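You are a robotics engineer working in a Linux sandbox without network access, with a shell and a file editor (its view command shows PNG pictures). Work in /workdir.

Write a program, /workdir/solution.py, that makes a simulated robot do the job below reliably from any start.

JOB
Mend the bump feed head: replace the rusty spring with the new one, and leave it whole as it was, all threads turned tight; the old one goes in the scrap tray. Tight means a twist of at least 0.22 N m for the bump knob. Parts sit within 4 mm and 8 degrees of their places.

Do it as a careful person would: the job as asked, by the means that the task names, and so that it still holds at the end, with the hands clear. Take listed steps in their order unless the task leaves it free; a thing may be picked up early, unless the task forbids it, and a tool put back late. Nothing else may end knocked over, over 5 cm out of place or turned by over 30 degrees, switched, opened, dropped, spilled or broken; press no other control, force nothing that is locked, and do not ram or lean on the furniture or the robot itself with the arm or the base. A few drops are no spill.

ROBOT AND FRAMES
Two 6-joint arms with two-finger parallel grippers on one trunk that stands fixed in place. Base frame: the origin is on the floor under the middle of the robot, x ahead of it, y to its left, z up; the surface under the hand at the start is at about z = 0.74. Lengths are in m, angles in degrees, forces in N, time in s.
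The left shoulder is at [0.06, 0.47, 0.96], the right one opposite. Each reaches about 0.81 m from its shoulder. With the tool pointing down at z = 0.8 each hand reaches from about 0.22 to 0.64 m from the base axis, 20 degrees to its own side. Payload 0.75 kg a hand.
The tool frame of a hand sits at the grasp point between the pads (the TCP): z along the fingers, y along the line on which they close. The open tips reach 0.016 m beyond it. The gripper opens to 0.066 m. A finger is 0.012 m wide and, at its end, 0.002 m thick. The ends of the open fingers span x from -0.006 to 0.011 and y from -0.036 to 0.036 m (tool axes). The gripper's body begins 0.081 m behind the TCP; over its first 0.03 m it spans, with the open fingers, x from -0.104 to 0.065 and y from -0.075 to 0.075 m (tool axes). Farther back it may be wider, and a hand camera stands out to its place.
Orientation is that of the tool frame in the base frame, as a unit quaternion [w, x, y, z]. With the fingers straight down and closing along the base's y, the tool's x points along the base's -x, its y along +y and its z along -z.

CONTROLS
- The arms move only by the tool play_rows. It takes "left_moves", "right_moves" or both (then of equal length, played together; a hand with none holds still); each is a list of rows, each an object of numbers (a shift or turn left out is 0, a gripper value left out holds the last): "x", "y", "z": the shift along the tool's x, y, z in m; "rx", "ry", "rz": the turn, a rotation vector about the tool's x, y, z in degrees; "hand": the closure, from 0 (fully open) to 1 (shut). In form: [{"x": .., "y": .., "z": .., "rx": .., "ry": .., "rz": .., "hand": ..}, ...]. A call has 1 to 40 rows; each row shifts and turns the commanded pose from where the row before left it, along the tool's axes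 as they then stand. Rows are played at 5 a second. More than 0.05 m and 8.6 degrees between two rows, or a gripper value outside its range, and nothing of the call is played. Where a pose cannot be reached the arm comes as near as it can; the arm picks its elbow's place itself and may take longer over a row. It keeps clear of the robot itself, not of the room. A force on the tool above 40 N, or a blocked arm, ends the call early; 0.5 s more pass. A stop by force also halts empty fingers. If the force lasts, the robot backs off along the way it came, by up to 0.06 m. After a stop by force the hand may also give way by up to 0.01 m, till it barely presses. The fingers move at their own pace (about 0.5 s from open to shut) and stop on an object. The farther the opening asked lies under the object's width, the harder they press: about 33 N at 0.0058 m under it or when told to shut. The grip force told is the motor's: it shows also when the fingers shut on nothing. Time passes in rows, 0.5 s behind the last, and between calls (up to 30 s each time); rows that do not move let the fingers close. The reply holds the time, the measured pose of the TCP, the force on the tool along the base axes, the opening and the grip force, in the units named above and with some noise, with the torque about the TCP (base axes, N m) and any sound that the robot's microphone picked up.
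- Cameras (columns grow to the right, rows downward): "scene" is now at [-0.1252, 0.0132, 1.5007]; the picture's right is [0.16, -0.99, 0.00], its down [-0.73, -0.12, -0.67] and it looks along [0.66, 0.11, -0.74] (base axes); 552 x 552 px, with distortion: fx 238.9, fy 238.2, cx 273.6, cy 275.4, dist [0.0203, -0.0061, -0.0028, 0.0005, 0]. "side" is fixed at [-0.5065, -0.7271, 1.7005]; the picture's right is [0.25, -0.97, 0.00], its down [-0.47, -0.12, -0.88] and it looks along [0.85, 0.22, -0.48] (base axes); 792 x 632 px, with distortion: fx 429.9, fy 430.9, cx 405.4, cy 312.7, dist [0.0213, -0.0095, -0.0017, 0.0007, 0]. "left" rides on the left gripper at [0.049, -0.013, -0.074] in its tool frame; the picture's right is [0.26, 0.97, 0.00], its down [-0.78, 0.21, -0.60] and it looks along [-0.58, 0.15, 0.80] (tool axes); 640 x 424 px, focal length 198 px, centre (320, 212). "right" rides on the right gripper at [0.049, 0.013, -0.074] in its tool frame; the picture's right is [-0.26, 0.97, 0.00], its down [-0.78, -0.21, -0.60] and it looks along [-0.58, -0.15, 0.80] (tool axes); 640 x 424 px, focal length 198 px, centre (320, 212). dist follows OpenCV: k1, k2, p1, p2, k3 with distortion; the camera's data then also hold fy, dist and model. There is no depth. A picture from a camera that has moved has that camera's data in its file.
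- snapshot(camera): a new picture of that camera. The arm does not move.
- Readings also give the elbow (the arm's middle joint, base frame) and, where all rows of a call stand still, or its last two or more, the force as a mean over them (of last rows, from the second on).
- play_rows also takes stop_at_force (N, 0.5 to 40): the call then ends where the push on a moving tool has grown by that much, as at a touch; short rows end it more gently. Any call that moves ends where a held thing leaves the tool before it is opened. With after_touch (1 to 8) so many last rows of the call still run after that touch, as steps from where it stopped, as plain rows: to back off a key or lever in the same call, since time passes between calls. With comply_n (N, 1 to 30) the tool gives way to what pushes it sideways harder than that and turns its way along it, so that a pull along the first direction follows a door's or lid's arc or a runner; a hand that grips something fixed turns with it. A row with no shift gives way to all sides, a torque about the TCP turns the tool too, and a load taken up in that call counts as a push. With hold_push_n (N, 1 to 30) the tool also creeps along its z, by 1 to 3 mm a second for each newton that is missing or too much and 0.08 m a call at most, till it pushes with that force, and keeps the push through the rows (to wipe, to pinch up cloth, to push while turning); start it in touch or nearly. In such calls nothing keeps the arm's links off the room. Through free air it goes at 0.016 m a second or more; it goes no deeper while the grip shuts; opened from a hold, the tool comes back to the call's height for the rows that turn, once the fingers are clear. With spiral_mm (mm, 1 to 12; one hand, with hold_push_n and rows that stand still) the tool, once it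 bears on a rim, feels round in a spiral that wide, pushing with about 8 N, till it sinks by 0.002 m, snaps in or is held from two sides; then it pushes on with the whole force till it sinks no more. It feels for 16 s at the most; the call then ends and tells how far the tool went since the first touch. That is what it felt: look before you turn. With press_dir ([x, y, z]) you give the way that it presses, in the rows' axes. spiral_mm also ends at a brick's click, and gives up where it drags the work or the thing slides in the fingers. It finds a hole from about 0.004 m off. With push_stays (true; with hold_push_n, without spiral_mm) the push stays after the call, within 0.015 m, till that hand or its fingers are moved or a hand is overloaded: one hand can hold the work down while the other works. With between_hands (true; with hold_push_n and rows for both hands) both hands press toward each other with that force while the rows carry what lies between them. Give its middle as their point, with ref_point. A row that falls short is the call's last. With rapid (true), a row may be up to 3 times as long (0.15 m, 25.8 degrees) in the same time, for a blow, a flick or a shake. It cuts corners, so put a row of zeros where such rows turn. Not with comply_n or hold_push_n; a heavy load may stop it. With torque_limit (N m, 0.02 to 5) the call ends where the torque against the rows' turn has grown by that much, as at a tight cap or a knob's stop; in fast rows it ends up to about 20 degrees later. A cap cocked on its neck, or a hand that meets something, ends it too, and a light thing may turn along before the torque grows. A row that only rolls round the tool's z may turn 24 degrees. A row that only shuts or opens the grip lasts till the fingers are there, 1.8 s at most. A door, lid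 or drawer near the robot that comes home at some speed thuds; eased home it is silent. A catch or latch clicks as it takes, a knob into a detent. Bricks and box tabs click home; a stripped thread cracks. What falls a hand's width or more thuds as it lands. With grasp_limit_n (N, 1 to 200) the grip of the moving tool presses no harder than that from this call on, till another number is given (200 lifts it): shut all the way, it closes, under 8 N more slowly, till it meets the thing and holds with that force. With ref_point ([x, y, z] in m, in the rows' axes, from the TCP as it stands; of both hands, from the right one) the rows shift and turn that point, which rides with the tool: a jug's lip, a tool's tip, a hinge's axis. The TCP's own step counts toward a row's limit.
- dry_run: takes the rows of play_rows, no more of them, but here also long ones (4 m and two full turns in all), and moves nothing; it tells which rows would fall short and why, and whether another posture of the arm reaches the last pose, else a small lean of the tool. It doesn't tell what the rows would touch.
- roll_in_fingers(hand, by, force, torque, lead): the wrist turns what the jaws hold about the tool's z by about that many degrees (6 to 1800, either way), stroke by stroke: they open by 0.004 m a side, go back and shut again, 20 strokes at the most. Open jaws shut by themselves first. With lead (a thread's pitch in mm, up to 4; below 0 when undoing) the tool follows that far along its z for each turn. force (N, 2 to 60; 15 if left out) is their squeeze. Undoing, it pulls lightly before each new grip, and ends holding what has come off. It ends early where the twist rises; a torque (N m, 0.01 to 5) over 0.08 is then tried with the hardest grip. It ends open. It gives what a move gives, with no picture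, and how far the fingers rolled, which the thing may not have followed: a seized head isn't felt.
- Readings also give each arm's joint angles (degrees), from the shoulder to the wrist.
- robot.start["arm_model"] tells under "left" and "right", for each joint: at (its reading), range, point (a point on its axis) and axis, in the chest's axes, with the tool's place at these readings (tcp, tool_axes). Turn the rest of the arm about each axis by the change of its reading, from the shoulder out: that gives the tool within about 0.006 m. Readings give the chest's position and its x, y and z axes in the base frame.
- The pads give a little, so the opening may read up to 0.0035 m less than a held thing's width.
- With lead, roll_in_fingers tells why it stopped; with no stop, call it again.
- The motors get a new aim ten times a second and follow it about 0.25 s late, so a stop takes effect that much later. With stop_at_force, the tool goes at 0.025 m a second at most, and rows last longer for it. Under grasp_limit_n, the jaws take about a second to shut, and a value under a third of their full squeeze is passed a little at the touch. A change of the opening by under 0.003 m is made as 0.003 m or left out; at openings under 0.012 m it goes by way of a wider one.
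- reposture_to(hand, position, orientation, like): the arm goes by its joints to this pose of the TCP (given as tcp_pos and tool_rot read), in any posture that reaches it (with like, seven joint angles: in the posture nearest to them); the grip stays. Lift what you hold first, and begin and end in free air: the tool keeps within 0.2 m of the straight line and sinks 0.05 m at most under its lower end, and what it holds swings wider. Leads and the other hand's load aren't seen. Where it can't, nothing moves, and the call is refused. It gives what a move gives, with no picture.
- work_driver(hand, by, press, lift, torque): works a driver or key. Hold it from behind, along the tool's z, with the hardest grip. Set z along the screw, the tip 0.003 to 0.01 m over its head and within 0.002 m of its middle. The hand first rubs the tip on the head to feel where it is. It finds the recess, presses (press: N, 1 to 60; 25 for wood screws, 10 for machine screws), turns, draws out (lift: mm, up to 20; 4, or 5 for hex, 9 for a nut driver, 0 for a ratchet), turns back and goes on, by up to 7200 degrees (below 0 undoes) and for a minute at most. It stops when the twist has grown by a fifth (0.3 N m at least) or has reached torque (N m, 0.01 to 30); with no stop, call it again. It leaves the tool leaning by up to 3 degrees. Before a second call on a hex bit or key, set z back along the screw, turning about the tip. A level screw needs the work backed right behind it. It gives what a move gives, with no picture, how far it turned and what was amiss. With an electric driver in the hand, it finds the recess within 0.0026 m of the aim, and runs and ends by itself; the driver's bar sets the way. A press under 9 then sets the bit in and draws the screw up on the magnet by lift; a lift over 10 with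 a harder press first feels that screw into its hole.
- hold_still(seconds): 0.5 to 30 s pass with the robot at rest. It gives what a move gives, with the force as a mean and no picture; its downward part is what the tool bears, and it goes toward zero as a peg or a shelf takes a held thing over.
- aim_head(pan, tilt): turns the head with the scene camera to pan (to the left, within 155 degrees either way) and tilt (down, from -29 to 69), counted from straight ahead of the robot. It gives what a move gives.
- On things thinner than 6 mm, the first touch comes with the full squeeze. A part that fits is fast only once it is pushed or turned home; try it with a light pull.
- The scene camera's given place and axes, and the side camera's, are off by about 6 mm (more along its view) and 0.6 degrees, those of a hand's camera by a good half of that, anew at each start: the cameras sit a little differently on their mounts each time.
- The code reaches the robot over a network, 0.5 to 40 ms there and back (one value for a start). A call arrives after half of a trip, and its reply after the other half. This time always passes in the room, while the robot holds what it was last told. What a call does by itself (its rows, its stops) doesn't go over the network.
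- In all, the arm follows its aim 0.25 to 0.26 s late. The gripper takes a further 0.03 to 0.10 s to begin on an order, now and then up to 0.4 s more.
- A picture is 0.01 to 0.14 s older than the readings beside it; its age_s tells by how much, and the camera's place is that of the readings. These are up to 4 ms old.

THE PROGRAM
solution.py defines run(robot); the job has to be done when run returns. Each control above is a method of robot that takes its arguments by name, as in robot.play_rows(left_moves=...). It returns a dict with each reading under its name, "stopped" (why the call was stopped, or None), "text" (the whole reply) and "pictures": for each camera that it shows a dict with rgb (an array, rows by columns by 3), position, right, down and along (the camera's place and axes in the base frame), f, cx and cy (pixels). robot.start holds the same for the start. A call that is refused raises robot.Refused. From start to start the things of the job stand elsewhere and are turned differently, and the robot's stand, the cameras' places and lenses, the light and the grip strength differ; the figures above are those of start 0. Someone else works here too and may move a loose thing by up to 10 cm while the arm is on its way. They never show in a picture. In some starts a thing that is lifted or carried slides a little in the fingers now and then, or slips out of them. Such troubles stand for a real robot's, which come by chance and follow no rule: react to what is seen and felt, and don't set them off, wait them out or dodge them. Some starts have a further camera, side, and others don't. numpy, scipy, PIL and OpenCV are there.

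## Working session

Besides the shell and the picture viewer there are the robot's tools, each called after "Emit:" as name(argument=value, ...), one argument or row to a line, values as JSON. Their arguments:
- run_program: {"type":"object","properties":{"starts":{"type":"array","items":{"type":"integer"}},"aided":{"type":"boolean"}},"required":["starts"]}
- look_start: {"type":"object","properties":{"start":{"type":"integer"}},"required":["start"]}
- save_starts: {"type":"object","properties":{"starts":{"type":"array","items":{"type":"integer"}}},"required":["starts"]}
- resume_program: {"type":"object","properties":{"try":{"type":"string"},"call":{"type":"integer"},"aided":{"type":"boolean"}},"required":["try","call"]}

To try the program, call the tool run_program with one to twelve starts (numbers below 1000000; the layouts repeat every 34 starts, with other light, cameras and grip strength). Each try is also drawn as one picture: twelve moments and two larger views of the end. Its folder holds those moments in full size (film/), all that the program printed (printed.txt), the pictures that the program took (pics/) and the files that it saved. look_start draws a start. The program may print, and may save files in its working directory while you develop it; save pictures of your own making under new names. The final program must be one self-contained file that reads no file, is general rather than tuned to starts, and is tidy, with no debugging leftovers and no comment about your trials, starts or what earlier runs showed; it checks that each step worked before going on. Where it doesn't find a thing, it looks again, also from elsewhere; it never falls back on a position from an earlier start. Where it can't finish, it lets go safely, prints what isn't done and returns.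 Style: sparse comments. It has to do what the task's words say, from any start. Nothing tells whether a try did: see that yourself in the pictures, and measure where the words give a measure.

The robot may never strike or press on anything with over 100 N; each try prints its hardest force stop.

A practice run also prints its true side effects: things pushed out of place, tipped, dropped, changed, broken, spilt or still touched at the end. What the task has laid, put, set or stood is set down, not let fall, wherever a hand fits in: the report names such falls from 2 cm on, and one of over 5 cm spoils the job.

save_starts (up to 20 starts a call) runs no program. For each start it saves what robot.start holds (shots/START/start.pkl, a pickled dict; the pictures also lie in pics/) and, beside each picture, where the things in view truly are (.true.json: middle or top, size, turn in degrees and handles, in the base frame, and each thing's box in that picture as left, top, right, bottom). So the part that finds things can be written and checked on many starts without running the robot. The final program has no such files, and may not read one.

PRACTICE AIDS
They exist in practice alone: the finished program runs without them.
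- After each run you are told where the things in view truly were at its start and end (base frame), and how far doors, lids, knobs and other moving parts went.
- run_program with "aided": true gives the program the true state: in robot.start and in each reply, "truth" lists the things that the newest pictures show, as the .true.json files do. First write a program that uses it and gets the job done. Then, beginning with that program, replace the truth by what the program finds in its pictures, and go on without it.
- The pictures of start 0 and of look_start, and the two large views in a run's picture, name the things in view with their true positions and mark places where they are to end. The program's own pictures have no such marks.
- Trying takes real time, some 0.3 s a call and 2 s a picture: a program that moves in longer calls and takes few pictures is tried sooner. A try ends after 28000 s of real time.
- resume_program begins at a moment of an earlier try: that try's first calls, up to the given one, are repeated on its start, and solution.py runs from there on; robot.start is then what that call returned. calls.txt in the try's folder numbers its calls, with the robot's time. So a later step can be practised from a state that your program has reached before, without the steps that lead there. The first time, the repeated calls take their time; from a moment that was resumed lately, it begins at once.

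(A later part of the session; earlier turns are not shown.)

```bash
cd /workdir && cat dev/a_geom.py dev/b_vision.py
```

```text
"""Mend a bump feed head: strip it, swap the rusty spring for the new one and rebuild it.

The arms' readings are off by millimetres and degrees, so every grasp and fit is steered by
the hand cameras: outlines of the known parts are fitted to the pictures.
"""
import cv2
import numpy as np
from scipy.spatial.transform import Rotation

MM = 1e-3
DEG = np.pi / 180
TABLE = 0.74
UP = np.array([0.0, 0.0, 1.0])
DOWN = np.diag([-1.0, 1.0, -1.0])
norm = np.linalg.norm


class Failed(Exception):
    """A step did not work."""


def frame(p=(0, 0, 0), R=np.eye(3)):
    T = np.eye(4)
    T[:3, :3], T[:3, 3] = R, p
    return T


def inverse(T):
    return frame(-T[:3, :3].T @ T[:3, 3], T[:3, :3].T)


def apply(T, points):
    return points @ T[:3, :3].T + T[:3, 3]


def turn(vector):
    return Rotation.from_rotvec(vector).as_matrix()


def rotvec(R):
    return Rotation.from_matrix(R).as_rotvec()


def yawed(degrees):
    return turn(UP * degrees * DEG)


def twisted(T, x, about=None):
    """T shifted by x[:3] and turned by x[3:] about a point (its own origin by default)."""
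    about = T[:3, 3] if about is None else about
    R = turn(x[3:])
    return frame(about - R @ about + x[:3], R) @ T


def difference(A, B):
    """The twist that takes B to A."""
    return np.r_[A[:3, 3] - B[:3, 3], rotvec(A[:3, :3] @ B[:3, :3].T)]


def spread(mm, degrees):
    return np.diag(np.r_[np.broadcast_to(mm, 3) * MM, np.broadcast_to(degrees, 3) * DEG] ** 2)


def ramp(x, low, high):
    return np.clip((x - low) / (high - low), 0, 1)


def bearing(v):
    return np.arctan2(v[1], v[0]) / DEG


def tilt(T):
    return np.arccos(np.clip(T[2, 2], -1, 1)) / DEG


def on_table(xy, yaw=0.0):
    return frame([xy[0], xy[1], TABLE], yawed(yaw))


def pointing(yaw, lean=0.0):
    """The tool's axes: fingers down, leaning ahead by lean, the camera looking along yaw."""
    return yawed(yaw) @ turn([0, -lean * DEG, 0]) @ DOWN


def raised(T, mm):
    return frame(UP * mm * MM) @ T


def heading(T):
    """The tool's yaw in degrees: 0 where its camera looks straight ahead."""
    return np.arctan2(-T[0, 1], T[1, 1]) / DEG


# Turned parts: (radius, height) corners in mm. A third number says which outlines show in a
# picture: RIM for the circle at that corner, SIDE for the flank that follows it.
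RIM, SIDE = 1, 2
BOTH = RIM | SIDE
PROFILES = {
    'housing': [(0, 30), (49.8, 30, BOTH), (49.8, 55), (54.2, 55), (54.2, 57.7, RIM), (49.7, 57.7), (49.7, 65.6, RIM),
                (46, 64, RIM), (46, 34, RIM), (7.5, 34, SIDE), (7.5, 85.9, RIM), (3.9, 89.5, SIDE), (3.9, 101.4, RIM),
                (0, 101.4)],
    'spring': [(9.8, 0), (11.7, 0, BOTH), (11.7, 25.8, RIM), (9.8, 25.8, RIM), (9.8, 0)],
    'ring': [(8.1, 0, RIM), (15.1, 0, BOTH), (15.1, 8.8, RIM), (8.1, 8.8, RIM), (8.1, 0)],
    'spool': [(16, 0), (41, 0, RIM), (41, 2), (37, 2), (37, 22), (41, 22), (41, 24, RIM), (19.5, 24, BOTH),
              (19.5, 49.4, RIM), (8, 49.4, RIM), (8, 29), (16, 29), (16, 0)],
    'cover': [(54.5, 0, BOTH), (54.5, 11.3, RIM), (26.45, 11.3, BOTH), (26.45, 27, RIM), (20.7, 27, RIM), (20.7, 9)],
    'knob': [(0, 0), (23, 0, BOTH), (23, 15.6, RIM), (15, 20.5), (0, 23)],
}
PROFILES['old spring'] = PROFILES['spring']
PLATE = np.array([55.0, 60.0, 5.5])
BOLT = np.array([45.0, 50.0, 9.5])
STUD = 101.4
# For each part, in mm: the height of its foot in the head, of the TCP over its foot, and its width there.
SEAT = {'housing': 0, 'old spring': 34, 'spring': 34, 'ring': 60, 'spool': 40, 'cover': 58.3, 'knob': 89}
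GRIP = {'old spring': 27, 'spring': 27, 'ring': 17, 'spool': 45, 'cover': 30, 'knob': 18.5}
WIDTH = {'old spring': 24, 'spring': 24, 'ring': 30, 'spool': 39, 'cover': 53, 'knob': 46}

# One finger in mm (tool x, distance from the pad, tool z).
FINGER_EDGES = [((8.6, 1.4, 16), (14.4, 14.9, -14), 20), ((7.2, 0.2, 16), (0.2, 0.2, 16), 8),
                ((-1.2, 0.2, 16), (-18.7, 4.8, -34), 24)]
FINGER_HULLS = [[(8.6, 0, 16), (8.6, 1.4, 16), (-1.2, 0.2, 16), (-29, 7.5, -64), (-29, 40, -64), (18, 23, -32),
                 (18, 0, -32), (18, 0, -64), (18, 40, -64)],
                [(17, 0, -24), (17, 24, -24), (25, 0, -31), (25, 27, -31), (31, 0, -42), (31, 32, -42), (33, 0, -64),
                 (33, 40, -64), (0, 40, -64)]]


def finger_points(points, gap, side):
    P = np.array(points, float) * MM
    P[..., 1] = side * (P[..., 1] + gap / 2)
    return P


def ring_of(radius, z, count, centre=(0, 0)):
    a = np.arange(count) * 2 * np.pi / count
    tangents = np.c_[-np.sin(a), np.cos(a), 0 * a]
    return np.c_[centre[0] + radius * np.cos(a), centre[1] + radius * np.sin(a), 0 * a + z], tangents


def line_of(a, b, count):
    s = (np.arange(count)[:, None] + 1.0) / (count + 1)
    return np.add(a, s * np.subtract(b, a)), np.tile(np.subtract(b, a), (count, 1))


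def outline(name, eye):
    """Points and tangents (mm, in the part's frame) of the edges that show from eye."""
    pieces, profile = [], PROFILES[name]
    towards, distance = np.arctan2(eye[1], eye[0]), np.hypot(eye[0], eye[1])
    for (r, z, *shows), (r1, z1, *_) in zip(profile, profile[1:] + profile[:1]):
        if shows and shows[0] & RIM:
            pieces.append(ring_of(r, z, int(20 + 1.4 * r)))
        if shows and shows[0] & SIDE and distance > r + 3:
            for a in towards + np.array([-1, 1]) * np.arccos(r / distance):
                c, s = np.cos(a), np.sin(a)
                pieces.append(line_of((r * c, r * s, z), (r1 * c, r1 * s, z1), int(2 + abs(z1 - z) / 3)))
    if name == 'housing':
        corners = np.array([(1, 1), (-1, 1), (-1, -1), (1, -1)])
        for a, b in zip(corners, np.roll(corners, -1, 0)):
            out = (a + b) / 2
            z = 0 if out @ eye[:2] > abs(out) @ PLATE[:2] else PLATE[2]
            pieces.append(line_of(np.r_[a * PLATE[:2], z], np.r_[b * PLATE[:2], z], 30))
            pieces.append(ring_of(4.1, BOLT[2], 12, a * BOLT[:2]))
    return tuple(np.vstack(part) for part in zip(*pieces))


def first_hit(name, eye, rays):
    """How far along each ray from eye (mm, in the part's frame) the part is met."""
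    hit, profile = np.full(len(rays), np.inf), PROFILES[name]
    (ex, ey, ez), (dx, dy, dz) = eye, rays.T
    with np.errstate(all='ignore'):
        for (r0, z0, *_), (r1, z1, *_) in zip(profile, profile[1:]):
            if z0 == z1:
                t = (z0 - ez) / dz
                r = np.hypot(ex + t * dx, ey + t * dy)
                found = [(t, (r >= min(r0, r1)) & (r <= max(r0, r1)))]
            else:
                k = (r1 - r0) / (z1 - z0)
                e = r0 + k * (ez - z0)
                a, b = dx * dx + dy * dy - (k * dz) ** 2, ex * dx + ey * dy - e * k * dz
                root = np.sqrt(b * b - a * (ex * ex + ey * ey - e * e))
                found = [(t, abs(ez + t * dz - (z0 + z1) / 2) <= abs(z1 - z0) / 2)
                         for t in ((-b - root) / a, (-b + root) / a)]
            for t, inside in found:
                hit = np.where(inside & (t > 0) & (t < hit), t, hit)
    return hit


class Picture:
    def __init__(self, shot):
        self.rgb, self.f = shot['rgb'], shot['f']
        self.centre = np.array([shot['cx'], shot['cy']]) - 0.5
        u, _, vt = np.linalg.svd(np.array([shot['right'], shot['down'], shot['along']]).T)
        self.given = self.pose = frame(shot['position'], u @ vt)
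        self.log = np.log(cv2.GaussianBlur(self.rgb.astype(np.float32), (0, 0), 0.6) + 25)
        self.hidden = np.zeros(self.rgb.shape[:2], np.uint8)

    def project(self, points, pose=None):
        Q = apply(inverse(self.pose if pose is None else pose), points)
        return Q[..., :2] / np.maximum(Q[..., 2:], 3 * MM) * self.f + self.centre

    def shows(self, pixels):
        ok = ((pixels > 4) & (pixels < np.array(self.hidden.shape[::-1]) - 5)).all(-1)
        u, v = pixels[ok].round().astype(int).T
        ok[ok] = self.hidden[v, u] == 0
        return ok

    def hide_fingers(self, mount, gap):
        for side in (-1, 1):
            for hull in FINGER_HULLS:
                pixels = self.project(finger_points(hull, gap, side), mount)
                cv2.fillConvexPoly(self.hidden, cv2.convexHull(pixels.round().astype(np.int32)), 1)
        self.hidden = cv2.dilate(self.hidden, np.ones((7, 7), np.uint8))

    def normals(self, points, tangents):
        t = self.project(points + 1e-5 * tangents / norm(tangents, axis=1)[:, None]) - self.project(points)
        return t[:, ::-1] * [1, -1] / (norm(t, axis=1)[:, None] + 1e-15)

    def edges(self, parts, others=()):
        """Visible edge points of the parts, given as (name, pose), with their picture normals."""
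        eye, found = self.pose[:3, 3], []
        for name, T in parts:
            P, tangents = outline(name, apply(inverse(T), eye) / MM)
            found.append((apply(T, P * MM), tangents @ T[:3, :3].T))
        P, tangents = (np.vstack(part) for part in zip(*found))
        ok = self.shows(self.project(P)) & ((P - eye) @ self.pose[:3, 2] > 10 * MM)
        for name, T in [*parts, *others]:
            rays = (P - eye) @ T[:3, :3] / MM
            ok &= first_hit(name, apply(inverse(T), eye) / MM, rays) > 1 - 1.5 / norm(rays, axis=1)
        return P[ok], self.normals(P[ok], tangents[ok])

    def contrast(self, pixels, normals, reach, step):
        """Offsets along the normals, and the strength of the edge at each."""
        s, k = np.arange(-reach - 1, reach + 1.01, step), round(1 / step)
        along = np.array([-1.2, 0, 1.2])[:, None] * (normals[:, ::-1] * [1, -1])[:, None, None]
        grid = (pixels[:, None, None] + s[:, None, None] * normals[:, None, None] + along).astype(np.float32)
        colours = cv2.remap(self.log, grid.reshape(len(pixels), -1, 2), None, cv2.INTER_LINEAR,
                            borderMode=cv2.BORDER_REPLICATE).reshape(len(pixels), len(s), 3, 3).mean(2)
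        return s[k:-k], norm(colours[:, 2 * k:] - colours[:, :-2 * k], axis=2)

    def nearest_edges(self, pixels, normals, sigma):
        s, g = self.contrast(pixels, normals, max(3, int(2.5 * sigma + 1)), 0.5)
        peak = (g[:, 1:-1] > g[:, :-2]) & (g[:, 1:-1] >= g[:, 2:])
        score = peak * (g ** 2.3 / (g ** 2 + 0.15 ** 2) * np.exp(-0.5 * (s / sigma) ** 2))[:, 1:-1]
        i, j = np.arange(len(g)), score.argmax(1) + 1
        a, b, c = g[i, j - 1], g[i, j], g[i, j + 1]
        offset = s[j] + np.clip(0.25 * (a - c) / np.minimum(a - 2 * b + c, -1e-6), -0.5, 0.5)
        return pixels + offset[:, None] * normals, peak[i, j - 1] * b ** 2 / (b ** 2 + 0.15 ** 2)


class Fit:
    """Moves the camera by a twist x about a point, with prior covariance cov, till the edges match."""

    def __init__(self, pic, edges, about, cov, search=0):
        self.pic, self.start, self.about, self.prior = pic, pic.pose, about, np.linalg.inv(cov)
        self.x, self.cov, self.quality, self.count = np.zeros(6), cov, 0.0, 0
        for sigma in ([None, 6, 4, 3, 2] if search > 20 else [None] if search else [3, 2]) + [1.5, 1.2, 1, 1]:
            pic.pose = twisted(self.start, self.x, about)
            self.points, self.normals = edges()
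            if len(self.points) < 12:
                self.x, self.cov, self.quality, self.count = np.zeros(6), cov, 0.0, 0
                break
            pixels = pic.project(self.points)
            if sigma is None:
                self.solve(pixels + self.best_shift(pixels, search), np.ones(len(pixels)), 1.0, 100.0)
            else:
                self.solve(*pic.nearest_edges(pixels, self.normals, sigma), sigma, sigma / 2)
        pic.pose = self.start

    def best_shift(self, pixels, reach):
        s, g = self.pic.contrast(pixels, self.normals, int(reach * 1.42 + 2), 1.0)
        g, steps = g ** 2 / (g ** 2 + 0.2 ** 2), np.arange(-reach, reach + 1)
        shifts = np.stack(np.meshgrid(steps, steps), -1).reshape(-1, 2)
        score = g[np.arange(len(g)), np.round(shifts @ self.normals.T - s[0]).astype(int)].sum(1)
        return shifts[score.argmax()]

    def solve(self, targets, weights, sigma, scale):
        def misses(x):
            return ((self.pic.project(self.points, twisted(self.start, x, self.about)) - targets) * self.normals).sum(1)

        for _ in range(3):
            r = misses(self.x)
            J = np.array([misses(self.x + 1e-5 * e) - r for e in np.eye(6)]).T / 1e-5
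            w = weights / (1 + (r / scale) ** 2) / sigma ** 2
            self.cov = np.linalg.inv(J.T @ (J * w[:, None]) + self.prior)
            self.x = self.x - self.cov @ (J.T @ (w * r) + self.prior @ self.x)
        self.hits = weights * (abs(misses(self.x)) < 0.8)
        self.quality, self.count = self.hits.mean(), len(r)

    def moved(self, T):
        """Where a part at T is, if it is the part that is off and not the camera."""
        return inverse(twisted(np.eye(4), self.x, self.about)) @ T


def fit_mount(pic, given, gap):
    """The camera's true pose in the tool frame, from the outline of the open fingers."""
    lines = [line_of(*finger_points([a, b], gap, side), n) for side in (-1, 1) for a, b, n in FINGER_EDGES]
    P, tangents = (np.vstack(part) for part in zip(*lines))
    pic.pose = given
    pixels, normals = pic.project(P), pic.normals(P, tangents)
    s, g = pic.contrast(pixels, normals, 60, 1.0)
    shifts = np.stack(np.meshgrid(*[np.arange(-15, 16) * MM] * 3), -1).reshape(-1, 3)
    index = np.round(((pic.project(P - shifts[:, None]) - pixels) * normals).sum(2) - s[0]).astype(int)
    score = (g ** 2 / (g ** 2 + 0.4 ** 2))[np.arange(len(P)), index.clip(0, len(s) - 1)].sum(1)
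    pic.pose = frame(given[:3, 3] + shifts[score.argmax()], given[:3, :3])
    fit = Fit(pic, lambda: (P, normals), pic.pose[:3, 3], spread(5, 0.6))
    return twisted(pic.pose, fit.x)
```

```bash
cd /workdir && cat dev/c_arm.py dev/d_table.py
```

```text
JOINTS = [0, 1, 3, 4, 5, 6]
LEAST_MOVE = np.array([0.025, 0.04, 0.05, 0.04, 0.04, 0.5]) * DEG
SLACK = np.array([0.28, 0.63, 0.45, 0.25, 0.12, 0.33]) * DEG
TOUCH = 6.5
OPEN = 0.066
WRIST = 0.2
# The robot's own base, which no part of a hand may enter: up to this x and this height.
BASE = np.array([0.176, np.inf, TABLE + 0.095])


class Kinematics:
    def __init__(self, start, side):
        model = start['arm_model'][side]
        chest = np.array(start['chest position'])
        self.zero = np.array(model['at'])[JOINTS] * DEG
        self.limits = np.array(model['range'])[JOINTS] * DEG
        self.points = np.array(model['point'])[JOINTS] + chest
        self.axes = np.array(model['axis'])[JOINTS]
        self.axes /= norm(self.axes, axis=1)[:, None]
        self.tool = frame(model['tcp'] + chest, turn(rotvec(np.array(model['tool_axes']).T)))
        self.shoulder = self.points[1]
        self.sense = -np.sign(self.axes[5] @ self.tool[:3, 2])

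    def forward(self, q):
        """The tool's pose and the Jacobian."""
        T, axes, points = np.eye(4), [], []
        for point, axis, R in zip(self.points, self.axes, turn(self.axes * (q - self.zero)[:, None])):
            axes.append(T[:3, :3] @ axis)
            points.append(apply(T, point))
            T = T @ frame(point - R @ point, R)
        T = T @ self.tool
        return T, np.c_[np.cross(axes, T[:3, 3] - points), axes].T

    def solve(self, T, q):
        """Joint angles for pose T, starting from q, or None where it is out of reach."""
        low, high = (self.limits + [3 * DEG, -3 * DEG]).T
        low[2] = 26 * DEG
        for _ in range(40):
            now, J = self.forward(q)
            error = difference(T, now)
            if norm(error) < 1e-6:
                return q
            step = np.linalg.solve(J.T @ J + 1e-7 * np.eye(6), J.T @ error)
            q = np.clip(q + step * min(1, 0.4 / abs(step).max()), low, high)
        return None


class Arm:
    """One arm: moves to true poses, making up for joint friction and for errors in the readings."""

    def __init__(self, robot, side):
        self.robot, self.side = robot, side
        self.kin = Kinematics(robot.start, side)
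        self.take(robot.start)
        self.aim = self.goal = self.q
        self.held = self.grip = self.dropped = None
        # Each joint stops short of its aim by a lag, plus a slack against the way that it moved.
        self.lag, self.slack = np.zeros(6), SLACK.copy()
        self.friction_doubt = np.array([np.diag([0.6 * DEG, 0.2 * s]) ** 2 for s in SLACK])
        self.origin, self.shoulder, self.located = np.array([0.4, 0.0, TABLE]), self.kin.shoulder, False
        sd = np.r_[[1.5 * DEG] * 6, [30 * MM] * 2, 3 * MM, 5 * DEG, [0.4 * MM] * 3, [0.2 * DEG] * 3,
                   [0.01] * 9, [3 * DEG] * 9]
        self.weights, self.doubt, self.offset = np.zeros(len(sd)), np.diag(sd ** 2), np.zeros(6)
        shot = robot.start['pictures'].get(side) or robot.snapshot(camera=side)['pictures'][side]
        self.given_mount = inverse(self.read) @ Picture(shot).given
        self.mount = fit_mount(Picture(shot), self.given_mount, self.gap)
        self.first_picture = self.picture(shot)

    def take(self, reply):
        self.reply = reply
        q, place = np.array(self.value('joint angles'))[JOINTS] * DEG, np.array(self.value('tcp_pos'))
        T, J = self.kin.forward(q)
        J, error = J[:3] / (0.1 * MM), (place - T[:3, 3]) / (0.1 * MM)
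        self.q = q + np.linalg.solve(J.T @ J + np.eye(6) / (0.03 * DEG) ** 2, J.T @ error)
        self.read = frame(place, self.kin.forward(self.q)[0][:3, :3])
        self.gap, self.force = self.value('finger_gap'), np.array(self.value('contact_force'))

    def value(self, key):
        return self.reply[f'{self.side}_{key}']

    def basis(self, q):
        """How the error of the read pose depends on joint offsets, on the head's place and on the tool's."""
        T, J = self.kin.forward(q)
        arm, R = T[:3, 3] - self.origin, T[:3, :3]
        place = np.c_[np.eye(6)[:, :3], np.r_[np.cross(UP, arm), UP]]
        return np.c_[J, place, np.kron(np.eye(2), R), np.kron(np.eye(6), arm - 0.12 * UP)]

    def true_pose(self, q):
        return twisted(self.kin.forward(q)[0], self.basis(q) @ self.weights + self.offset)

    @property
    def pose(self):
        return self.true_pose(self.q)

    @property
    def give(self):
        """How many mm the command must go beyond a touch, up or down, for each newton."""
        return (self.kin.forward(self.q)[1][2] ** 2).sum() / 0.5

    @property
    def roll(self):
        """The last joint's angle, counter-clockwise from above."""
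        return self.kin.sense * self.q[5] / DEG

    def joints_for(self, T, q):
        for _ in range(3):
            q = self.kin.solve(twisted(T, -(self.basis(q) @ self.weights + self.offset)), q)
            if q is None:
                return None
        return q

    def posture(self, T, gap=OPEN):
        """Joint angles for a pose that the arm reaches with some bend to spare, or None."""
        if norm(apply(T, -WRIST * UP) - self.shoulder) > 0.64:
            return None
        q = self.joints_for(T, self.q * (np.arange(6) < 5))
        if q is None or q[2] < 32 * DEG or (apply(self.kin.forward(q)[0], hand_points(gap)) < BASE).all(1).any():
            return None
        return q

    def stretch(self, points):
        return norm(points[..., :2] - self.shoulder[:2], axis=-1)

    def neutral(self, q):
        """The aim at which the joints rest at q with no push either way. The shoulder sags with the reach."""
        reach = norm((self.kin.forward(q)[0][:3, 3] - self.kin.shoulder)[:2])
        return q + self.lag + np.eye(6)[1] * 3 * DEG * (0.37 - reach)

    def picture(self, shot=None):
        pic = Picture(shot or self.robot.snapshot(camera=self.side)['pictures'][self.side])
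        q = self.kin.solve(pic.given @ inverse(self.given_mount), self.q)
        pic.q = self.q if q is None else q
        pic.tool = self.true_pose(pic.q)
        pic.pose = pic.tool @ self.mount
        pic.hide_fingers(self.mount, self.gap)
        return pic

    def locate(self, pic, parts, others, search):
        """Corrects the arm's pose by a picture of fixed parts, which the others may hide."""
        B = self.basis(pic.q)
        prior = B @ self.doubt @ B.T + spread(0.5, 0.15)
        tool = twisted(self.kin.forward(pic.q)[0], B @ self.weights)
        pic.pose = tool @ self.mount
        fit = Fit(pic, lambda: pic.edges(parts, others), tool[:3, 3], prior, search)
        pic.located = bool(fit.quality > 0.5 and fit.count > 60)
        if pic.located:
            self.located = True
            gain = self.doubt @ B.T @ np.linalg.inv(prior)
            self.weights = self.weights + gain @ fit.x
            self.doubt = self.doubt - gain @ (prior - fit.cov) @ gain.T
            self.offset = np.zeros(6)
            self.offset = difference(twisted(tool, fit.x), self.true_pose(pic.q))
            error = self.true_pose(pic.q) - self.kin.forward(pic.q)[0]
            self.shoulder = self.kin.shoulder + apply(error, -WRIST * UP)
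        pic.tool = self.true_pose(pic.q)
        pic.pose = pic.tool @ self.mount

    def correct_height(self, error):
        """Corrects the arm's pose by a touch, which shows that the tool is so much higher than reckoned."""
        row = self.basis(self.q)[2]
        gain = self.doubt @ row / (row @ self.doubt @ row + (1.5 * MM) ** 2)
        self.weights, self.doubt = self.weights + gain * error, self.doubt - np.outer(gain, row @ self.doubt)

    def play(self, rows, **options):
        """Plays the rows; tells whether they ran to their end."""
        for i in range(0, len(rows), 40):
            self.take(self.robot.play_rows(**{self.side + '_moves': rows[i:i + 40]}, **options))
            stopped = self.reply['stopped'] or 'out of reach' in self.reply['text']
            if stopped:
                self.aim = self.goal = self.q
                self.friction_doubt[:, 0, 0] += (0.3 * DEG) ** 2
            if self.held and ('left the tool' in self.reply['text'] or self.gap < (WIDTH[self.held] - 8) * MM):
                self.dropped, self.held = self.held, None
                raise Failed(f'the {self.dropped} has slipped out of the fingers')
            if stopped:
                return False
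        return True

    def drive(self, aims, then=(), **options):
        """Plays rows that take the command through these joint angles."""
        poses = [self.kin.forward(q)[0] for q in [self.aim, *aims]]
        rows = []
        for A, B in zip(poses, poses[1:]):
            D = inverse(A) @ B
            count = int(max(norm(D[:3, 3]) / 0.048, norm(rotvec(D[:3, :3])) / (8.4 * DEG))) + 1
            part = rotvec(D[:3, :3]) / count
            for i in range(count):
                values = np.r_[turn(-i * part) @ D[:3, 3] / count, part / DEG]
                rows.append(dict(zip(('x', 'y', 'z', 'rx', 'ry', 'rz'), map(float, values))))
        self.aim = aims[-1]
        return self.play([*rows, *then], **options)

    def follow(self, path, free=True):
        """Moves through joint angles, leading each joint by its friction in the way that it goes."""
        start = self.q if free else self.goal
        lead, aims = (self.aim - self.neutral(start)).clip(-self.slack, self.slack), []
        for a, b in zip([start, *path], path):
            before, lead = lead, np.where(abs(b - a) > LEAST_MOVE, np.sign(b - a) * self.slack, lead)
            if abs(lead - before)[:5].max() > 0.7 * DEG:
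                aims.append(self.neutral(a) + lead)
            aims.append(self.neutral(b) + lead)
        self.goal = path[-1]
        done = self.drive(aims)
        if done and free and abs(self.force[2]) < TOUCH:
            self.learn(start, lead)
        return done

    def learn(self, start, lead):
        drift = 0.03 * DEG + 0.012 * norm((self.q - start)[:5])
        for j, (P, behind) in enumerate(zip(self.friction_doubt, self.aim - self.neutral(self.q))):
            P[0, 0] += drift ** 2
            h = np.array([1, np.sign(lead[j])])
            miss = behind - h[1] * self.slack[j]
            if abs(lead[j]) > 0.99 * self.slack[j] and (h[1] * (self.q - start)[j] > 0.2 * DEG or h[1] * miss > 0):
                gain = P @ h / (h @ P @ h + (0.22 * DEG) ** 2)
                self.lag[j] += gain[0] * miss
                self.slack[j] = np.clip(self.slack[j] + gain[1] * miss, 0.6 * SLACK[j], 1.4 * SLACK[j])
                P -= np.outer(gain, h @ P)

    def line(self, T, q, step):
        """Joint angles along the straight line from q to T, slowing at its end, or None."""
        now, path = self.true_pose(q), []
        d = difference(T, now)
        rows = max(norm(d[:3]) / step, norm(d[3:]) / (7.5 * DEG))
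        shares = list(np.linspace(0, 1, int(rows) + 2)[1:])
        if rows * step > 0.012:
            shares.insert(-1, 1 - 0.25 / len(shares))
        for share in shares:
            q = self.joints_for(twisted(now, d * share), q)
            if q is None:
                return None
            path.append(q)
        return path

    def move(self, *poses, step=0.03, free=True):
        """Straight lines through the poses. A move that is not free starts from the last goal, as in a guide."""
        path = [self.q if free else self.goal]
        for T in poses:
            part = self.line(T, path[-1], step)
            if part is None:
                raise Failed(f'the {self.side} arm cannot reach {T[:3, 3].round(3)}')
            path += part
        if not self.follow(path[1:], free):
            raise Failed(f'the {self.side} arm was stopped')

    def settle(self, T, across):
        for _ in range(3):
            d = difference(T, self.pose)
            if self.force[2] > TOUCH or norm(d[:2]) < across * MM and abs(d[2]) < 1.8 * MM and norm(d[3:5]) < 0.8 * DEG:
                return
            self.move(T)

    def step(self, rise, correction=np.zeros(6)):
        """Raises the goal by so many mm, whatever holds the tool; tells how far the tool rose."""
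        start = self.pose[2, 3]
        self.move(raised(twisted(self.true_pose(self.goal), correction), rise), step=0.004, free=False)
        return (self.pose[2, 3] - start) / MM

    def ease(self, then=(), **options):
        """Takes all push and pull off the tool, where it stands."""
        self.goal = self.q
        return self.drive([self.neutral(self.q)], then, **options)

    def spin(self, degrees, rise=0.0, **options):
        """Turns the last joint, counter-clockwise from above, while the tool rises by so many mm."""
        count = int(abs(degrees) / 23) + 1
        aim = self.aim + np.eye(6)[5] * self.kin.sense * degrees * DEG
        raised_aim = self.kin.solve(self.kin.forward(aim)[0] @ frame(-rise * MM * UP), aim)
        if raised_aim is None:
            raised_aim, rise = aim, 0.0
        self.aim, self.goal = raised_aim, self.goal + raised_aim - self.aim
        row = {'z': -rise * MM / count, 'rz': -float(degrees) / count}
        return self.play([row] * count, **options)

    def heard(self, *sounds):
        return any(sound in line for line in self.reply['text'].splitlines() if line.startswith('heard')
                   for sound in sounds)

    def set_gap(self, gap, force=200):
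        self.ease([{'hand': float(np.clip(1 - gap / OPEN, 0, 1))}], grasp_limit_n=force)


# The table is charted on a grid. Things are told from its wood by a tint: pale (grey, white or black) or red.
CELL = 2 * MM
CORNER = np.array([0.1, -0.6])
GRID = CORNER + CELL * np.stack(np.mgrid[:330, :600], -1)
PALE, RUSTY, RED = range(3)
TRAY = np.array([65.0, 50.0, 22.0])
# Radius, and height of the widest part, in mm.
LOOKS = {'spring': (12, 18, PALE), 'old spring': (12, 13, RUSTY), 'ring': (15, 7, PALE), 'spool': (41, 22, PALE),
         'cover': (54, 11, RED), 'knob': (23, 12, PALE), 'tray': (0, 18, PALE)}


def box(half, top):
    return np.array([(i * half[0], j * half[1], z) for i, j in ((1, 1), (-1, 1), (-1, -1), (1, -1)) for z in (0, top)])


def blocks(name):
    """Convex pieces (points in mm) that together enclose a thing."""
    if name == 'tray':
        return [box(TRAY + 2, TRAY[2])]
    profile = [corner[:2] for corner in PROFILES[name]]
    pieces = [np.vstack([ring_of(r0 + 2, z0, 16)[0], ring_of(r1 + 2, z1, 16)[0]])
              for (r0, z0), (r1, z1) in zip(profile, profile[1:]) if z0 != z1]
    return pieces + [box(PLATE + 2, BOLT[2]), box((35, 35), 30)] * (name == 'housing')


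def fill(image, pixels, value):
    cv2.fillConvexPoly(image, cv2.convexHull(pixels.clip(-9999, 9999).round().astype(np.int32)), value)


def cells(points):
    return (points[..., :2] - CORNER) / CELL


def plan_view(pic, height, things=()):
    """A picture laid out on a level plane: the tints of each cell, and how well it is seen."""
    hidden = pic.hidden.copy()
    for name, T in things:
        for block in blocks(name):
            fill(hidden, pic.project(apply(T, block * MM)), 1)
    points = np.dstack([GRID, np.full(GRID.shape[:2], TABLE + height * MM)])
    pixels, rays = pic.project(points).astype(np.float32), pic.pose[:3, 3] - points
    distance = norm(rays, axis=2)
    seen = cv2.remap(1 - hidden, pixels, None, cv2.INTER_NEAREST) * ramp(rays[..., 2] / distance, 0.35, 0.85)
    seen *= ramp(distance, 0.75, 0.3)
    r, g, b = np.log(cv2.remap(cv2.GaussianBlur(pic.rgb, (0, 0), 0.8), pixels, None, cv2.INTER_LINEAR) + 10.0).T
    blue, red = (b - r).T, ((r + b) / 2 - g).T
    wood = (seen > 0.1) & (blue < -0.3) & (red < 0.1)
    if wood.sum() < 500:
        return np.zeros((3, *seen.shape)), 0 * seen
    blue, red = blue - np.median(blue[wood]), red - np.median(red[wood])
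    return np.array([ramp(blue, 0.1, 0.25), ramp(red, 0.05, 0.12), ramp(red, 0.2, 0.35)]), seen


def blend(views):
    seen = sum(weight for _, weight in views)
    return sum(tints * weight for tints, weight in views) / (seen + 1e-9), seen


def shape_score(tints, seen, tint, depth):
    """How well a shape, given as the depth (mm) of each cell inside it, is tinted and ringed by wood."""
    def mean(image, mask):
        kernel = mask.astype(np.float32) / mask.sum()
        return [cv2.filter2D(layer.astype(np.float32), -1, kernel, borderType=cv2.BORDER_CONSTANT)
                for layer in (known * image, known)]

    known = ramp(seen, 0, 0.15)
    inside, inner_share = mean(tints[tint], depth > 0)
    outside, outer_share = mean(tints[RUSTY] if tint == RUSTY else tints.max(0), (depth < -5) & (depth > -15))
    return inside / np.maximum(inner_share, 0.6) - (outside + 0.1 * (1 - outer_share)) / np.maximum(outer_share, 0.3)


def shapes(name):
    """The outlines that a thing may have from above, by yaw."""
    radius = LOOKS[name][0] or norm(TRAY[:2])
    count = int((radius + 16) * MM / CELL)
    offsets = np.stack(np.mgrid[-count:count + 1, -count:count + 1], -1) * CELL / MM
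    if name != 'tray':
        return [(0, radius - norm(offsets, axis=2))]
    return [(yaw, (TRAY[:2] - abs(offsets @ yawed(yaw)[:2, :2])).min(2)) for yaw in range(0, 180, 6)]


def candidates(name, tints, seen, near, within, least=0.15):
    """Poses on the table at which the tints match a thing, the best first."""
    options = shapes(name)
    scores = np.array([shape_score(tints, seen, LOOKS[name][2], depth) for _, depth in options])
    away = norm(GRID - near[:2], axis=2) / within
    score, found = np.where(away < 1, scores.max(0) - 0.25 * away ** 2, 0), []
    while score.max() > least and len(found) < 6:
        i, j = np.unravel_index(score.argmax(), score.shape)
        found.append((on_table(GRID[i, j], options[scores[:, i, j].argmax()][0]), score[i, j]))
        score[norm(GRID - GRID[i, j], axis=2) < 30 * MM] = 0
    return found


def assembled(head, names=('housing', 'cover', 'knob')):
    return [(name, raised(head, SEAT[name])) for name in names]


def plate_yaw(pic, head):
    """The head, turned so that the edges of its plate match the picture best."""
    def support(T):
        points, normals = pic.edges(assembled(T)[:1], assembled(T)[1:])
        low = apply(inverse(T), points)[:, 2] < 12 * MM
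        if low.sum() < 10:
            return 0
        _, g = pic.contrast(pic.project(points[low]), normals[low], 1, 0.5)
        return (g.max(1) ** 2 / (g.max(1) ** 2 + 0.2 ** 2)).sum() / (low.sum() + 20)

    return max((head @ frame(R=yawed(yaw)) for yaw in range(0, 180, 4)), key=support)


def spot_head(pic):
    """The best match for the whole head in a picture: its pose and how well it fits."""
    best = None, 0
    for T, _ in candidates('cover', *plan_view(pic, 72), pic.pose[:3, 3], 0.6):
        centre = apply(T, UP * 70 * MM)
        fit = Fit(pic, lambda: pic.edges(assembled(T)[1:]), centre, spread([6, 6, 12], [3, 3, 0.1]), 6)
        T = plate_yaw(pic, fit.moved(T))
        for T in (T, T @ frame(R=yawed(90))):
            fit = Fit(pic, lambda: pic.edges(assembled(T)), centre, spread([3, 3, 8], 2.5))
            score = fit.quality * min(1, fit.count / 250)
            if score > best[1] and tilt(fit.moved(T)) < 12:
                best = fit.moved(T), score
    return best


class Chart:
    """How surely each cell of the table holds something other than bare wood and the known things."""

    def __init__(self):
        self.taken, self.seen = np.ones(GRID.shape[:2]), np.zeros(GRID.shape[:2])

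    def add(self, tints, seen):
        self.taken += (tints.max(0) - self.taken) * seen / (0.5 * self.seen + seen + 1e-9)
        self.seen = np.minimum(self.seen + seen, 1)

    def block(self, place, radius):
        near = norm(GRID - place[:2], axis=2) < radius * MM
        self.taken[near], self.seen[near] = 1, 1

    def heights(self, things):
        """Heights in mm. What is unknown is taken to rise like a leaning board."""
        known = np.zeros(GRID.shape[:2], np.float32)
        for name, T in things:
            for block in blocks(name):
                points, layer = apply(T, block * MM), np.zeros_like(known)
                fill(layer, cells(points)[:, ::-1], (points[:, 2].max() - TABLE) / MM)
                known = np.maximum(known, layer)
        self.taken[(cv2.dilate(known, np.ones((7, 7))) > 0) & (self.seen < 0.1)] = 0
        unknown = cv2.morphologyEx(np.uint8(self.taken > 0.45), cv2.MORPH_OPEN, np.ones((4, 4)))
        return np.maximum(known, np.minimum(unknown * 5 + 1.4 * depth_in(unknown), 270))


def depth_in(mask):
    return cv2.distanceTransform(np.pad(np.uint8(mask), 1), cv2.DIST_L2, 5)[1:-1, 1:-1] * CELL / MM


def hand_points(gap):
    """Points on the underside of the gripper, in the tool frame."""
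    fingers = [(x, side * (gap / MM / 2 + y), 16 - 80 * s) for s in np.linspace(0, 1, 11) for side in (-1, 1)
               for x in (-6 - 23 * s, 2, 11 + 22 * s) for y in (0, 3 + 37 * s)]
    body = [(x, y, -81) for x in np.linspace(-104, 65, 12) for y in np.linspace(-75, 75, 11)]
    camera = [(x, y, -62) for x in (35, 50, 70) for y in (-35, -12, 12, 35)]
    return np.array(fingers + body + camera) * MM


def widened(heights):
    """The heights with a sloping skirt, so that a near miss counts too."""
    for _ in range(6):
        heights = np.maximum(heights, cv2.dilate(heights, np.ones((3, 3))) * 0.85 - 1)
    return heights


def overlap(heights, points):
    """How far (mm) the points reach down into the things on the table; negative where they clear them."""
    i, j = np.clip(cells(points).round().astype(int), 0, np.array(heights.shape) - 1).T
    return np.where(heights[i, j] > 0, heights[i, j] - (points[:, 2] - TABLE) / MM, -99).max()
```

```bash
cd /workdir && sed -n 1,330p dev/e_job.py
```

```text
STACK = ['old spring', 'ring', 'spool', 'cover', 'knob']
# The height of each part's foot (mm) where it meets its guide.
ENTRY = {'spring': 86, 'ring': 86, 'spool': 72, 'cover': 80.4, 'knob': STUD}
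LEANS = (0, 12, -12, 24, 34)
HOVER = 45
STROKE = 160
PITCH = 1.35
THREAD = 98.5
# The twist asked for in N m, the wrist's own friction, and a margin.
TIGHT = 0.22 + 0.15 + 0.15


def nominal_grip(name, lean):
    """Where a standing part should lie in the tool frame."""
    pads = frame(UP * (GRIP[name] - 8) * MM, pointing(0, lean))
    return inverse(pads @ frame([-MM * (name != 'knob'), 0, -8 * MM]))


def opening(name):
    return min(OPEN, (WIDTH[name] + 18) * MM)


class Workshop:
    """The two arms, what is known of the things, and the skills of finding, taking and setting down."""

    def __init__(self, robot):
        self.robot, self.chart = robot, Chart()
        self.arms = [Arm(robot, side) for side in ('left', 'right')]
        self.main, self.parked = self.arms[0], set()
        self.head, self.stack, self.latched = None, list(STACK), True
        self.loose, self.lost, self.yaws = {}, {}, {}

    def other(self, arm):
        return self.arms[arm is self.arms[0]]

    def seat(self, name):
        return raised(self.head, SEAT[name])

    def things(self, but=()):
        known = assembled(self.head, ['housing', *self.stack]) + list(self.loose.items())
        known += [(arm.held, arm.pose @ arm.grip) for arm in self.arms if arm.held]
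        return [(name, T) for name, T in known if name not in but]

    def heights(self, *but):
        return self.chart.heights(self.things([*but, *(arm.held for arm in self.arms)]))

    def look(self, arm, chart=True):
        """Takes a picture, and corrects the arm's pose by what it shows of the head."""
        pic = arm.picture()
        self.register(arm, pic)
        if chart:
            self.chart.add(*plan_view(pic, 0, self.things()))
        return pic

    def register(self, arm, pic):
        fixed = ['housing'] + ['cover'] * self.latched
        for search in (0, 12) if arm.located else (45,):
            arm.locate(pic, assembled(self.head, fixed), self.things([*fixed, 'tray']), search)
            if pic.located:
                break

    def fit(self, pic, name, T, cov, search=0):
        """A part's pose in the picture, searched for within so many mm of T, and how well it fits."""
        others, middle = self.things([name, 'tray']), apply(T, UP * 10 * MM)
        reach = min(20, int(np.ceil(search * MM * pic.f / norm(middle - pic.pose[:3, 3]))))
        fit = Fit(pic, lambda: pic.edges([(name, T)], others), middle, cov, reach)
        return fit.moved(T), fit.quality * min(1, fit.count / 35)

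    def park(self, arm):
        if arm.side not in self.parked:
            self.go(arm, frame([0.28, 0.85 * arm.kin.shoulder[1], TABLE + 0.27], DOWN))
            self.parked.add(arm.side)

    def travel(self, arm, T):
        self.park(self.other(arm))
        self.parked.discard(arm.side)
        self.go(arm, T)

    def clear_height(self, grip=None):
        """The height of the TCP at which the hand, and what it holds, passes over the head."""
        top = SEAT['knob'] + 23 if 'knob' in self.stack else STUD
        return TABLE + (top + 15) * MM + max(16 * MM, 0 if grip is None else grip[2, 3])

    def go(self, arm, T):
        z = self.clear_height(arm.grip if arm.held else None)
        start, end = (frame([*P[:2, 3], max(z, P[2, 3])], P[:3, :3]) for P in (arm.pose, T))
        if norm(T[:2, 3] - start[:2, 3]) < 25 * MM and abs(heading(inverse(start) @ T @ frame(R=DOWN))) < 20:
            return arm.move(T)
        q = arm.posture(end)
        swing = (0 if q is None else arm.kin.sense * q[5] / DEG) - arm.roll
        if abs(swing) > 80:
            arm.move(start)
            arm.spin(swing)
            start = arm.pose
        corners = [high for high, low in ((start, arm.pose), (end, T)) if high[2, 3] > low[2, 3] + 2 * MM]
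        arm.move(*corners, T, step=0.04)

    def viewpoint(self, arm, point, height, swing=0):
        """A pose from which the hand's camera sees this point of the table."""
        out = point[:2] - arm.shoulder[:2]
        for lean in (0, 10, 20, 30):
            rise = TABLE + height * MM + WRIST * np.cos(lean * DEG) - arm.shoulder[2]
            reach = np.sqrt(0.565 ** 2 - rise ** 2) + WRIST * np.sin(lean * DEG)
            wanted = norm(out) - height * MM * np.tan((lean + 5) * DEG)
            if wanted < reach:
                break
        place = arm.shoulder[:2] + out / norm(out) * np.clip(wanted, 0.25, reach)
        return frame([*place, TABLE + height * MM], pointing(bearing(out), lean) @ yawed(-swing))

    def nearest_arm(self, point):
        return min(self.arms, key=lambda arm: arm.stretch(point))

    def find_head(self):
        T, quality = max((spot_head(arm.first_picture) for arm in self.arms), key=lambda found: found[1])
        for x, y in [(0.4, 0.1), (0.4, -0.1), (0.4, 0.3), (0.4, -0.3), (0.52, 0.15), (0.52, -0.15), (0.28, 0.01)]:
            if quality > 0.45:
                break
            arm = self.nearest_arm(np.array([x, y]))
            self.travel(arm, self.viewpoint(arm, np.array([x, y]), 290))
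            T, quality = spot_head(arm.picture())
        if quality <= 0.45:
            raise Failed('the head is not to be seen')
        self.head = on_table(T[:2, 3], bearing(T[:3, 0]))

    def survey(self):
        """Finds the head, gauges both arms on it, and finds the tray, the new spring and the free room."""
        self.find_head()
        centre, pics = self.head[:3, 3], []
        first = self.other(self.nearest_arm(centre))
        for arm in (first, self.other(first)):
            arm.origin = centre
            for height, swing in ((260, 0), (230, 45), (230, -45), (200, 0), (290, 20)):
                self.travel(arm, self.viewpoint(arm, centre, height, swing))
                pic = self.look(arm, chart=False)
                pics += [(arm, pic)] * pic.located
                if sum(owner is arm for owner, _ in pics) == 3:
                    break
        self.main = self.nearest_arm(centre)
        if not self.main.located:
            raise Failed('the head is not where it was seen')
        missing = [name for name in ('tray', 'spring') if not self.spot(name, [pic for _, pic in pics], centre, 0.45)]
        for _, pic in pics:
            self.chart.add(*plan_view(pic, 0, self.things()))
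        for name in missing:
            if not self.search(name, centre, 0.5):
                raise Failed(f'the {name} is not to be seen')

    def spot(self, name, pics, near, within):
        """Finds a loose thing by its tint and shape, and makes sure of a part by its outline."""
        known = self.things([name, 'tray'] if name == 'old spring' else [name])
        views = [plan_view(pic, LOOKS[name][1], known) for pic in pics]
        if name == 'tray':
            found = [one for view in views for one in candidates(name, *view, near, within, 0.65)]
        else:
            places = [T for T, _ in candidates(name, *blend(views), near, within)]
            places += [self.loose[name]] if name in self.loose else []
            found = [self.make_out(name, pics, T[:3, 3]) for T in places]
        T, quality = max(found, key=lambda one: one[1], default=(None, 0))
        if quality > 0.42:
            self.loose[name] = T
        return quality > 0.42

    def make_out(self, name, pics, place):
        """The pose of a part that stands near place, and how well it fits most of the pictures."""
        R = yawed(self.yaws.get(name, 0))
        fits = [self.fit(pic, name, frame(place, R), spread([4, 4, 1.5], 0.7), 10) for pic in pics]
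        fits = sorted((one for one in fits if one[1] > 0), key=lambda one: one[1]) or fits
        T, quality = fits[len(fits) // 2]
        return frame(T[:3, 3], R), quality

    def search(self, name, near, within, views=7):
        """Looks for a thing from above, at one place after another."""
        offsets = [np.zeros(3), *(within * 0.55 * yawed(yaw)[:, 0] for yaw in (180, -90, 90, 0, -135, 135))]
        for offset in offsets[:views]:
            point = np.clip(near + offset, [0.25, -0.45, 0], [0.55, 0.45, 1])
            arm = self.nearest_arm(point)
            self.travel(arm, self.viewpoint(arm, point, 260))
            if self.spot(name, [self.look(arm)], near, within):
                return True
        return False

    def lose(self, name, place):
        self.lost[name] = place
        self.loose.pop(name, None)
        if name in self.stack:
            self.stack.remove(name)

    def see(self, arm, name):
        """Finds a loose thing anew; tells by how many mm it is off the place where it was taken to be."""
        was = self.loose[name][:3, 3]
        if not self.spot(name, [self.look(arm)], was, 0.15):
            self.lose(name, was)
            raise Failed(f'the {name} is not where it was')
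        return norm(self.loose[name][:2, 3] - was[:2]) / MM

    def stance(self, arm, name, place, grip, heights):
        """The tool's pose, clear of other things, for a part that stands at place and lies at grip in the hand."""
        base, points, options = frame(place) @ inverse(grip), hand_points(opening(name)), []
        natural = bearing(place - arm.shoulder) - heading(base)
        for swing in range(-90, 91, 15):
            T = twisted(base, np.r_[0, 0, 0, UP * (natural + swing) * DEG], place)
            options.append((abs(swing) / 15 + max(0, overlap(heights, apply(T, points)) + 8), T))
        for cost, T in sorted(options, key=lambda option: option[0]):
            high = frame([*T[:2, 3], max(T[2, 3], self.clear_height(grip))], T[:3, :3])
            if arm.posture(high) is not None and arm.posture(T, opening(name)) is not None:
                return cost, T
        return np.inf, None

    def ways_to_take(self, name):
        """Each arm and lean that reaches a loose part, the easiest first."""
        heights, place, ways = widened(self.heights(name)), self.loose[name][:3, 3], []
        for arm in self.arms:
            for lean in LEANS:
                cost, T = self.stance(arm, name, place, nominal_grip(name, lean), heights)
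                if T is not None:
                    ways.append((cost + abs(lean) / 2 + 8 * (arm is not self.main or lean != 0), arm, lean, T))
        if not ways:
            raise Failed(f'the {name} is out of reach')
        return [way[1:] for way in sorted(ways, key=lambda way: way[0])]

    def take(self, name, suits=lambda arm, lean: True):
        """Picks a loose part up, if it can be in a way that suits; returns the arm and its lean."""
        for _ in range(6):
            ways = self.ways_to_take(name)
            arm, lean, T = next((way for way in ways if suits(*way[:2])), ways[0])
            reach = inverse(self.loose[name]) @ T
            self.travel(arm, raised(T, HOVER))
            if self.see(arm, name) > 12:
                continue
            was = self.loose[name]
            arm.set_gap(opening(name))
            arm.move(raised(was @ reach, 24), step=0.015)
            self.spot(name, [self.look(arm, chart=False)], was[:3, 3], 0.1)
            if norm(self.loose[name][:2, 3] - was[:2, 3]) < 5 * MM:
                self.grasp(arm, name, self.loose[name], self.loose[name] @ reach)
                arm.grip[1, 3] = 0
                del self.loose[name]
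                return arm, lean
            arm.move(raised(arm.pose, 25))
        raise Failed(f'the {name} could not be taken')

    def grasp(self, arm, name, part, T):
        arm.move(raised(T, 6), T, step=0.01)
        arm.settle(T, 1.5)
        if arm.pose[2, 3] > T[2, 3] + 6 * MM:
            raise Failed(f'the fingers do not get round the {name}')
        self.close_on(arm, name, part)

    def close_on(self, arm, name, part, force=200):
        arm.set_gap(0, force)
        if not -6 < arm.gap / MM - WIDTH[name] < 2.5:
            raise Failed(f'the fingers did not close on the {name}')
        arm.held, arm.grip = name, inverse(arm.pose) @ part

    def check_grip(self, arm):
        """Finds how the part lies in the fingers: much as before, unless it has clearly slid."""
        pic = self.look(arm)
        R = np.kron(np.eye(2), pic.tool[:3, :3])
        kept, slid = (self.fit(pic, arm.held, pic.tool @ arm.grip, R @ cov @ R.T, search)
                      for cov, search in ((spread([2, 1, 2], 0.6), 2), (spread([5, 1, 5], [1, 8, 1]), 8)))
        T, quality = slid if slid[1] > kept[1] + 0.06 else kept
        if quality > 0.35:
            arm.grip = inverse(pic.tool) @ T

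    def foot(self, arm):
        """The height of the held part's foot over the table, in mm."""
        return ((arm.pose @ arm.grip)[2, 3] - TABLE) / MM

    def bears(self, arm, step, force, correction=np.zeros(6)):
        """One step down; tells whether the held part now bears on something."""
        sunk = -arm.step(-step, correction)
        return arm.force[2] > force + 6 * (sunk > 0.6 * step)

    def lower(self, arm, height, force=7):
        """Lowers the held part till it bears on something, which is expected at about this height."""
        while self.foot(arm) > height - 14:
            if self.bears(arm, np.clip(self.foot(arm) - height - 3, np.clip(5 * arm.give, 2, 4), 8), force):
                break

    def release(self, arm):
        gap, arm.held = opening(arm.held) if arm.held else max(arm.gap + 18 * MM, 40 * MM), None
        arm.set_gap(gap)
        arm.move(raised(arm.pose, HOVER), step=0.015)

    def set_down(self, arm, T, wary=True):
        """Sets the held part down with the tool at T. A wary hand keeps it where it bears too early or too late."""
        name, height = arm.held, ((T @ arm.grip)[2, 3] - TABLE) / MM
        self.travel(arm, raised(T, 14))
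        self.lower(arm, height)
        if abs(height - self.foot(arm)) < 8:
            arm.correct_height((height - self.foot(arm)) * MM)
        elif wary:
            arm.goal = arm.q
            arm.step(HOVER)
            return False
        part = arm.pose @ arm.grip
        self.yaws[name] = bearing(part[:3, 0])
        self.loose[name] = frame([*part[:2, 3], TABLE + height * MM], yawed(self.yaws[name]))
        self.release(arm)
        self.see(arm, name)
        return True

    def put_aside(self, arm, taker):
        T = self.free_spot(arm, taker)
        if not self.set_down(arm, T):
            self.chart.block((T @ arm.grip)[:3, 3], LOOKS[arm.held][0] + 10)
            self.check_grip(arm)
            self.set_down(arm, self.free_spot(arm, taker), wary=False)

    def free_spot(self, arm, taker):
        """The tool's pose for setting the held part down, where the taker can pick it up."""
        name, heights, centre = arm.held, self.heights(), self.head[:2, 3]
        toward = arm.shoulder[:2] - centre
        near = centre + 0.12 * toward / norm(toward) if taker is arm else np.array([0.33, 0.0])
        room, places = depth_in(heights == 0)[::4, ::4] - LOOKS[name][0], GRID[::4, ::4]
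        lean = tilt(frame(R=DOWN) @ arm.grip)
        spare = [(0.575 + WRIST * np.sin(slant * DEG) - one.stretch(places)) / MM
                 for one, slant in ((arm, lean), (taker, 0))]
        cost = norm(places - near, axis=2) / MM + 6 * np.maximum(0, max(22, 55 - LOOKS[name][0]) - room)
        cost += 6 * np.maximum(0, 15 - spare[1]) + 4 * np.maximum(0, 225 - (places[..., 0] - arm.shoulder[0]) / MM)
        cost[(room < 12) | (spare[0] < 0)] = np.inf
        heights, options = widened(heights), []
        for index in np.argsort(cost, None)[:90:3]:
            if np.isfinite(cost.flat[index]):
                place = np.r_[places.reshape(-1, 2)[index], TABLE]
                setting, T = self.stance(arm, name, place, arm.grip, heights)
                taking = min(20, self.stance(taker, name, place, nominal_grip(name, 0), heights)[0])
                options.append((cost.flat[index] + 8 * (setting + taking), T))
```

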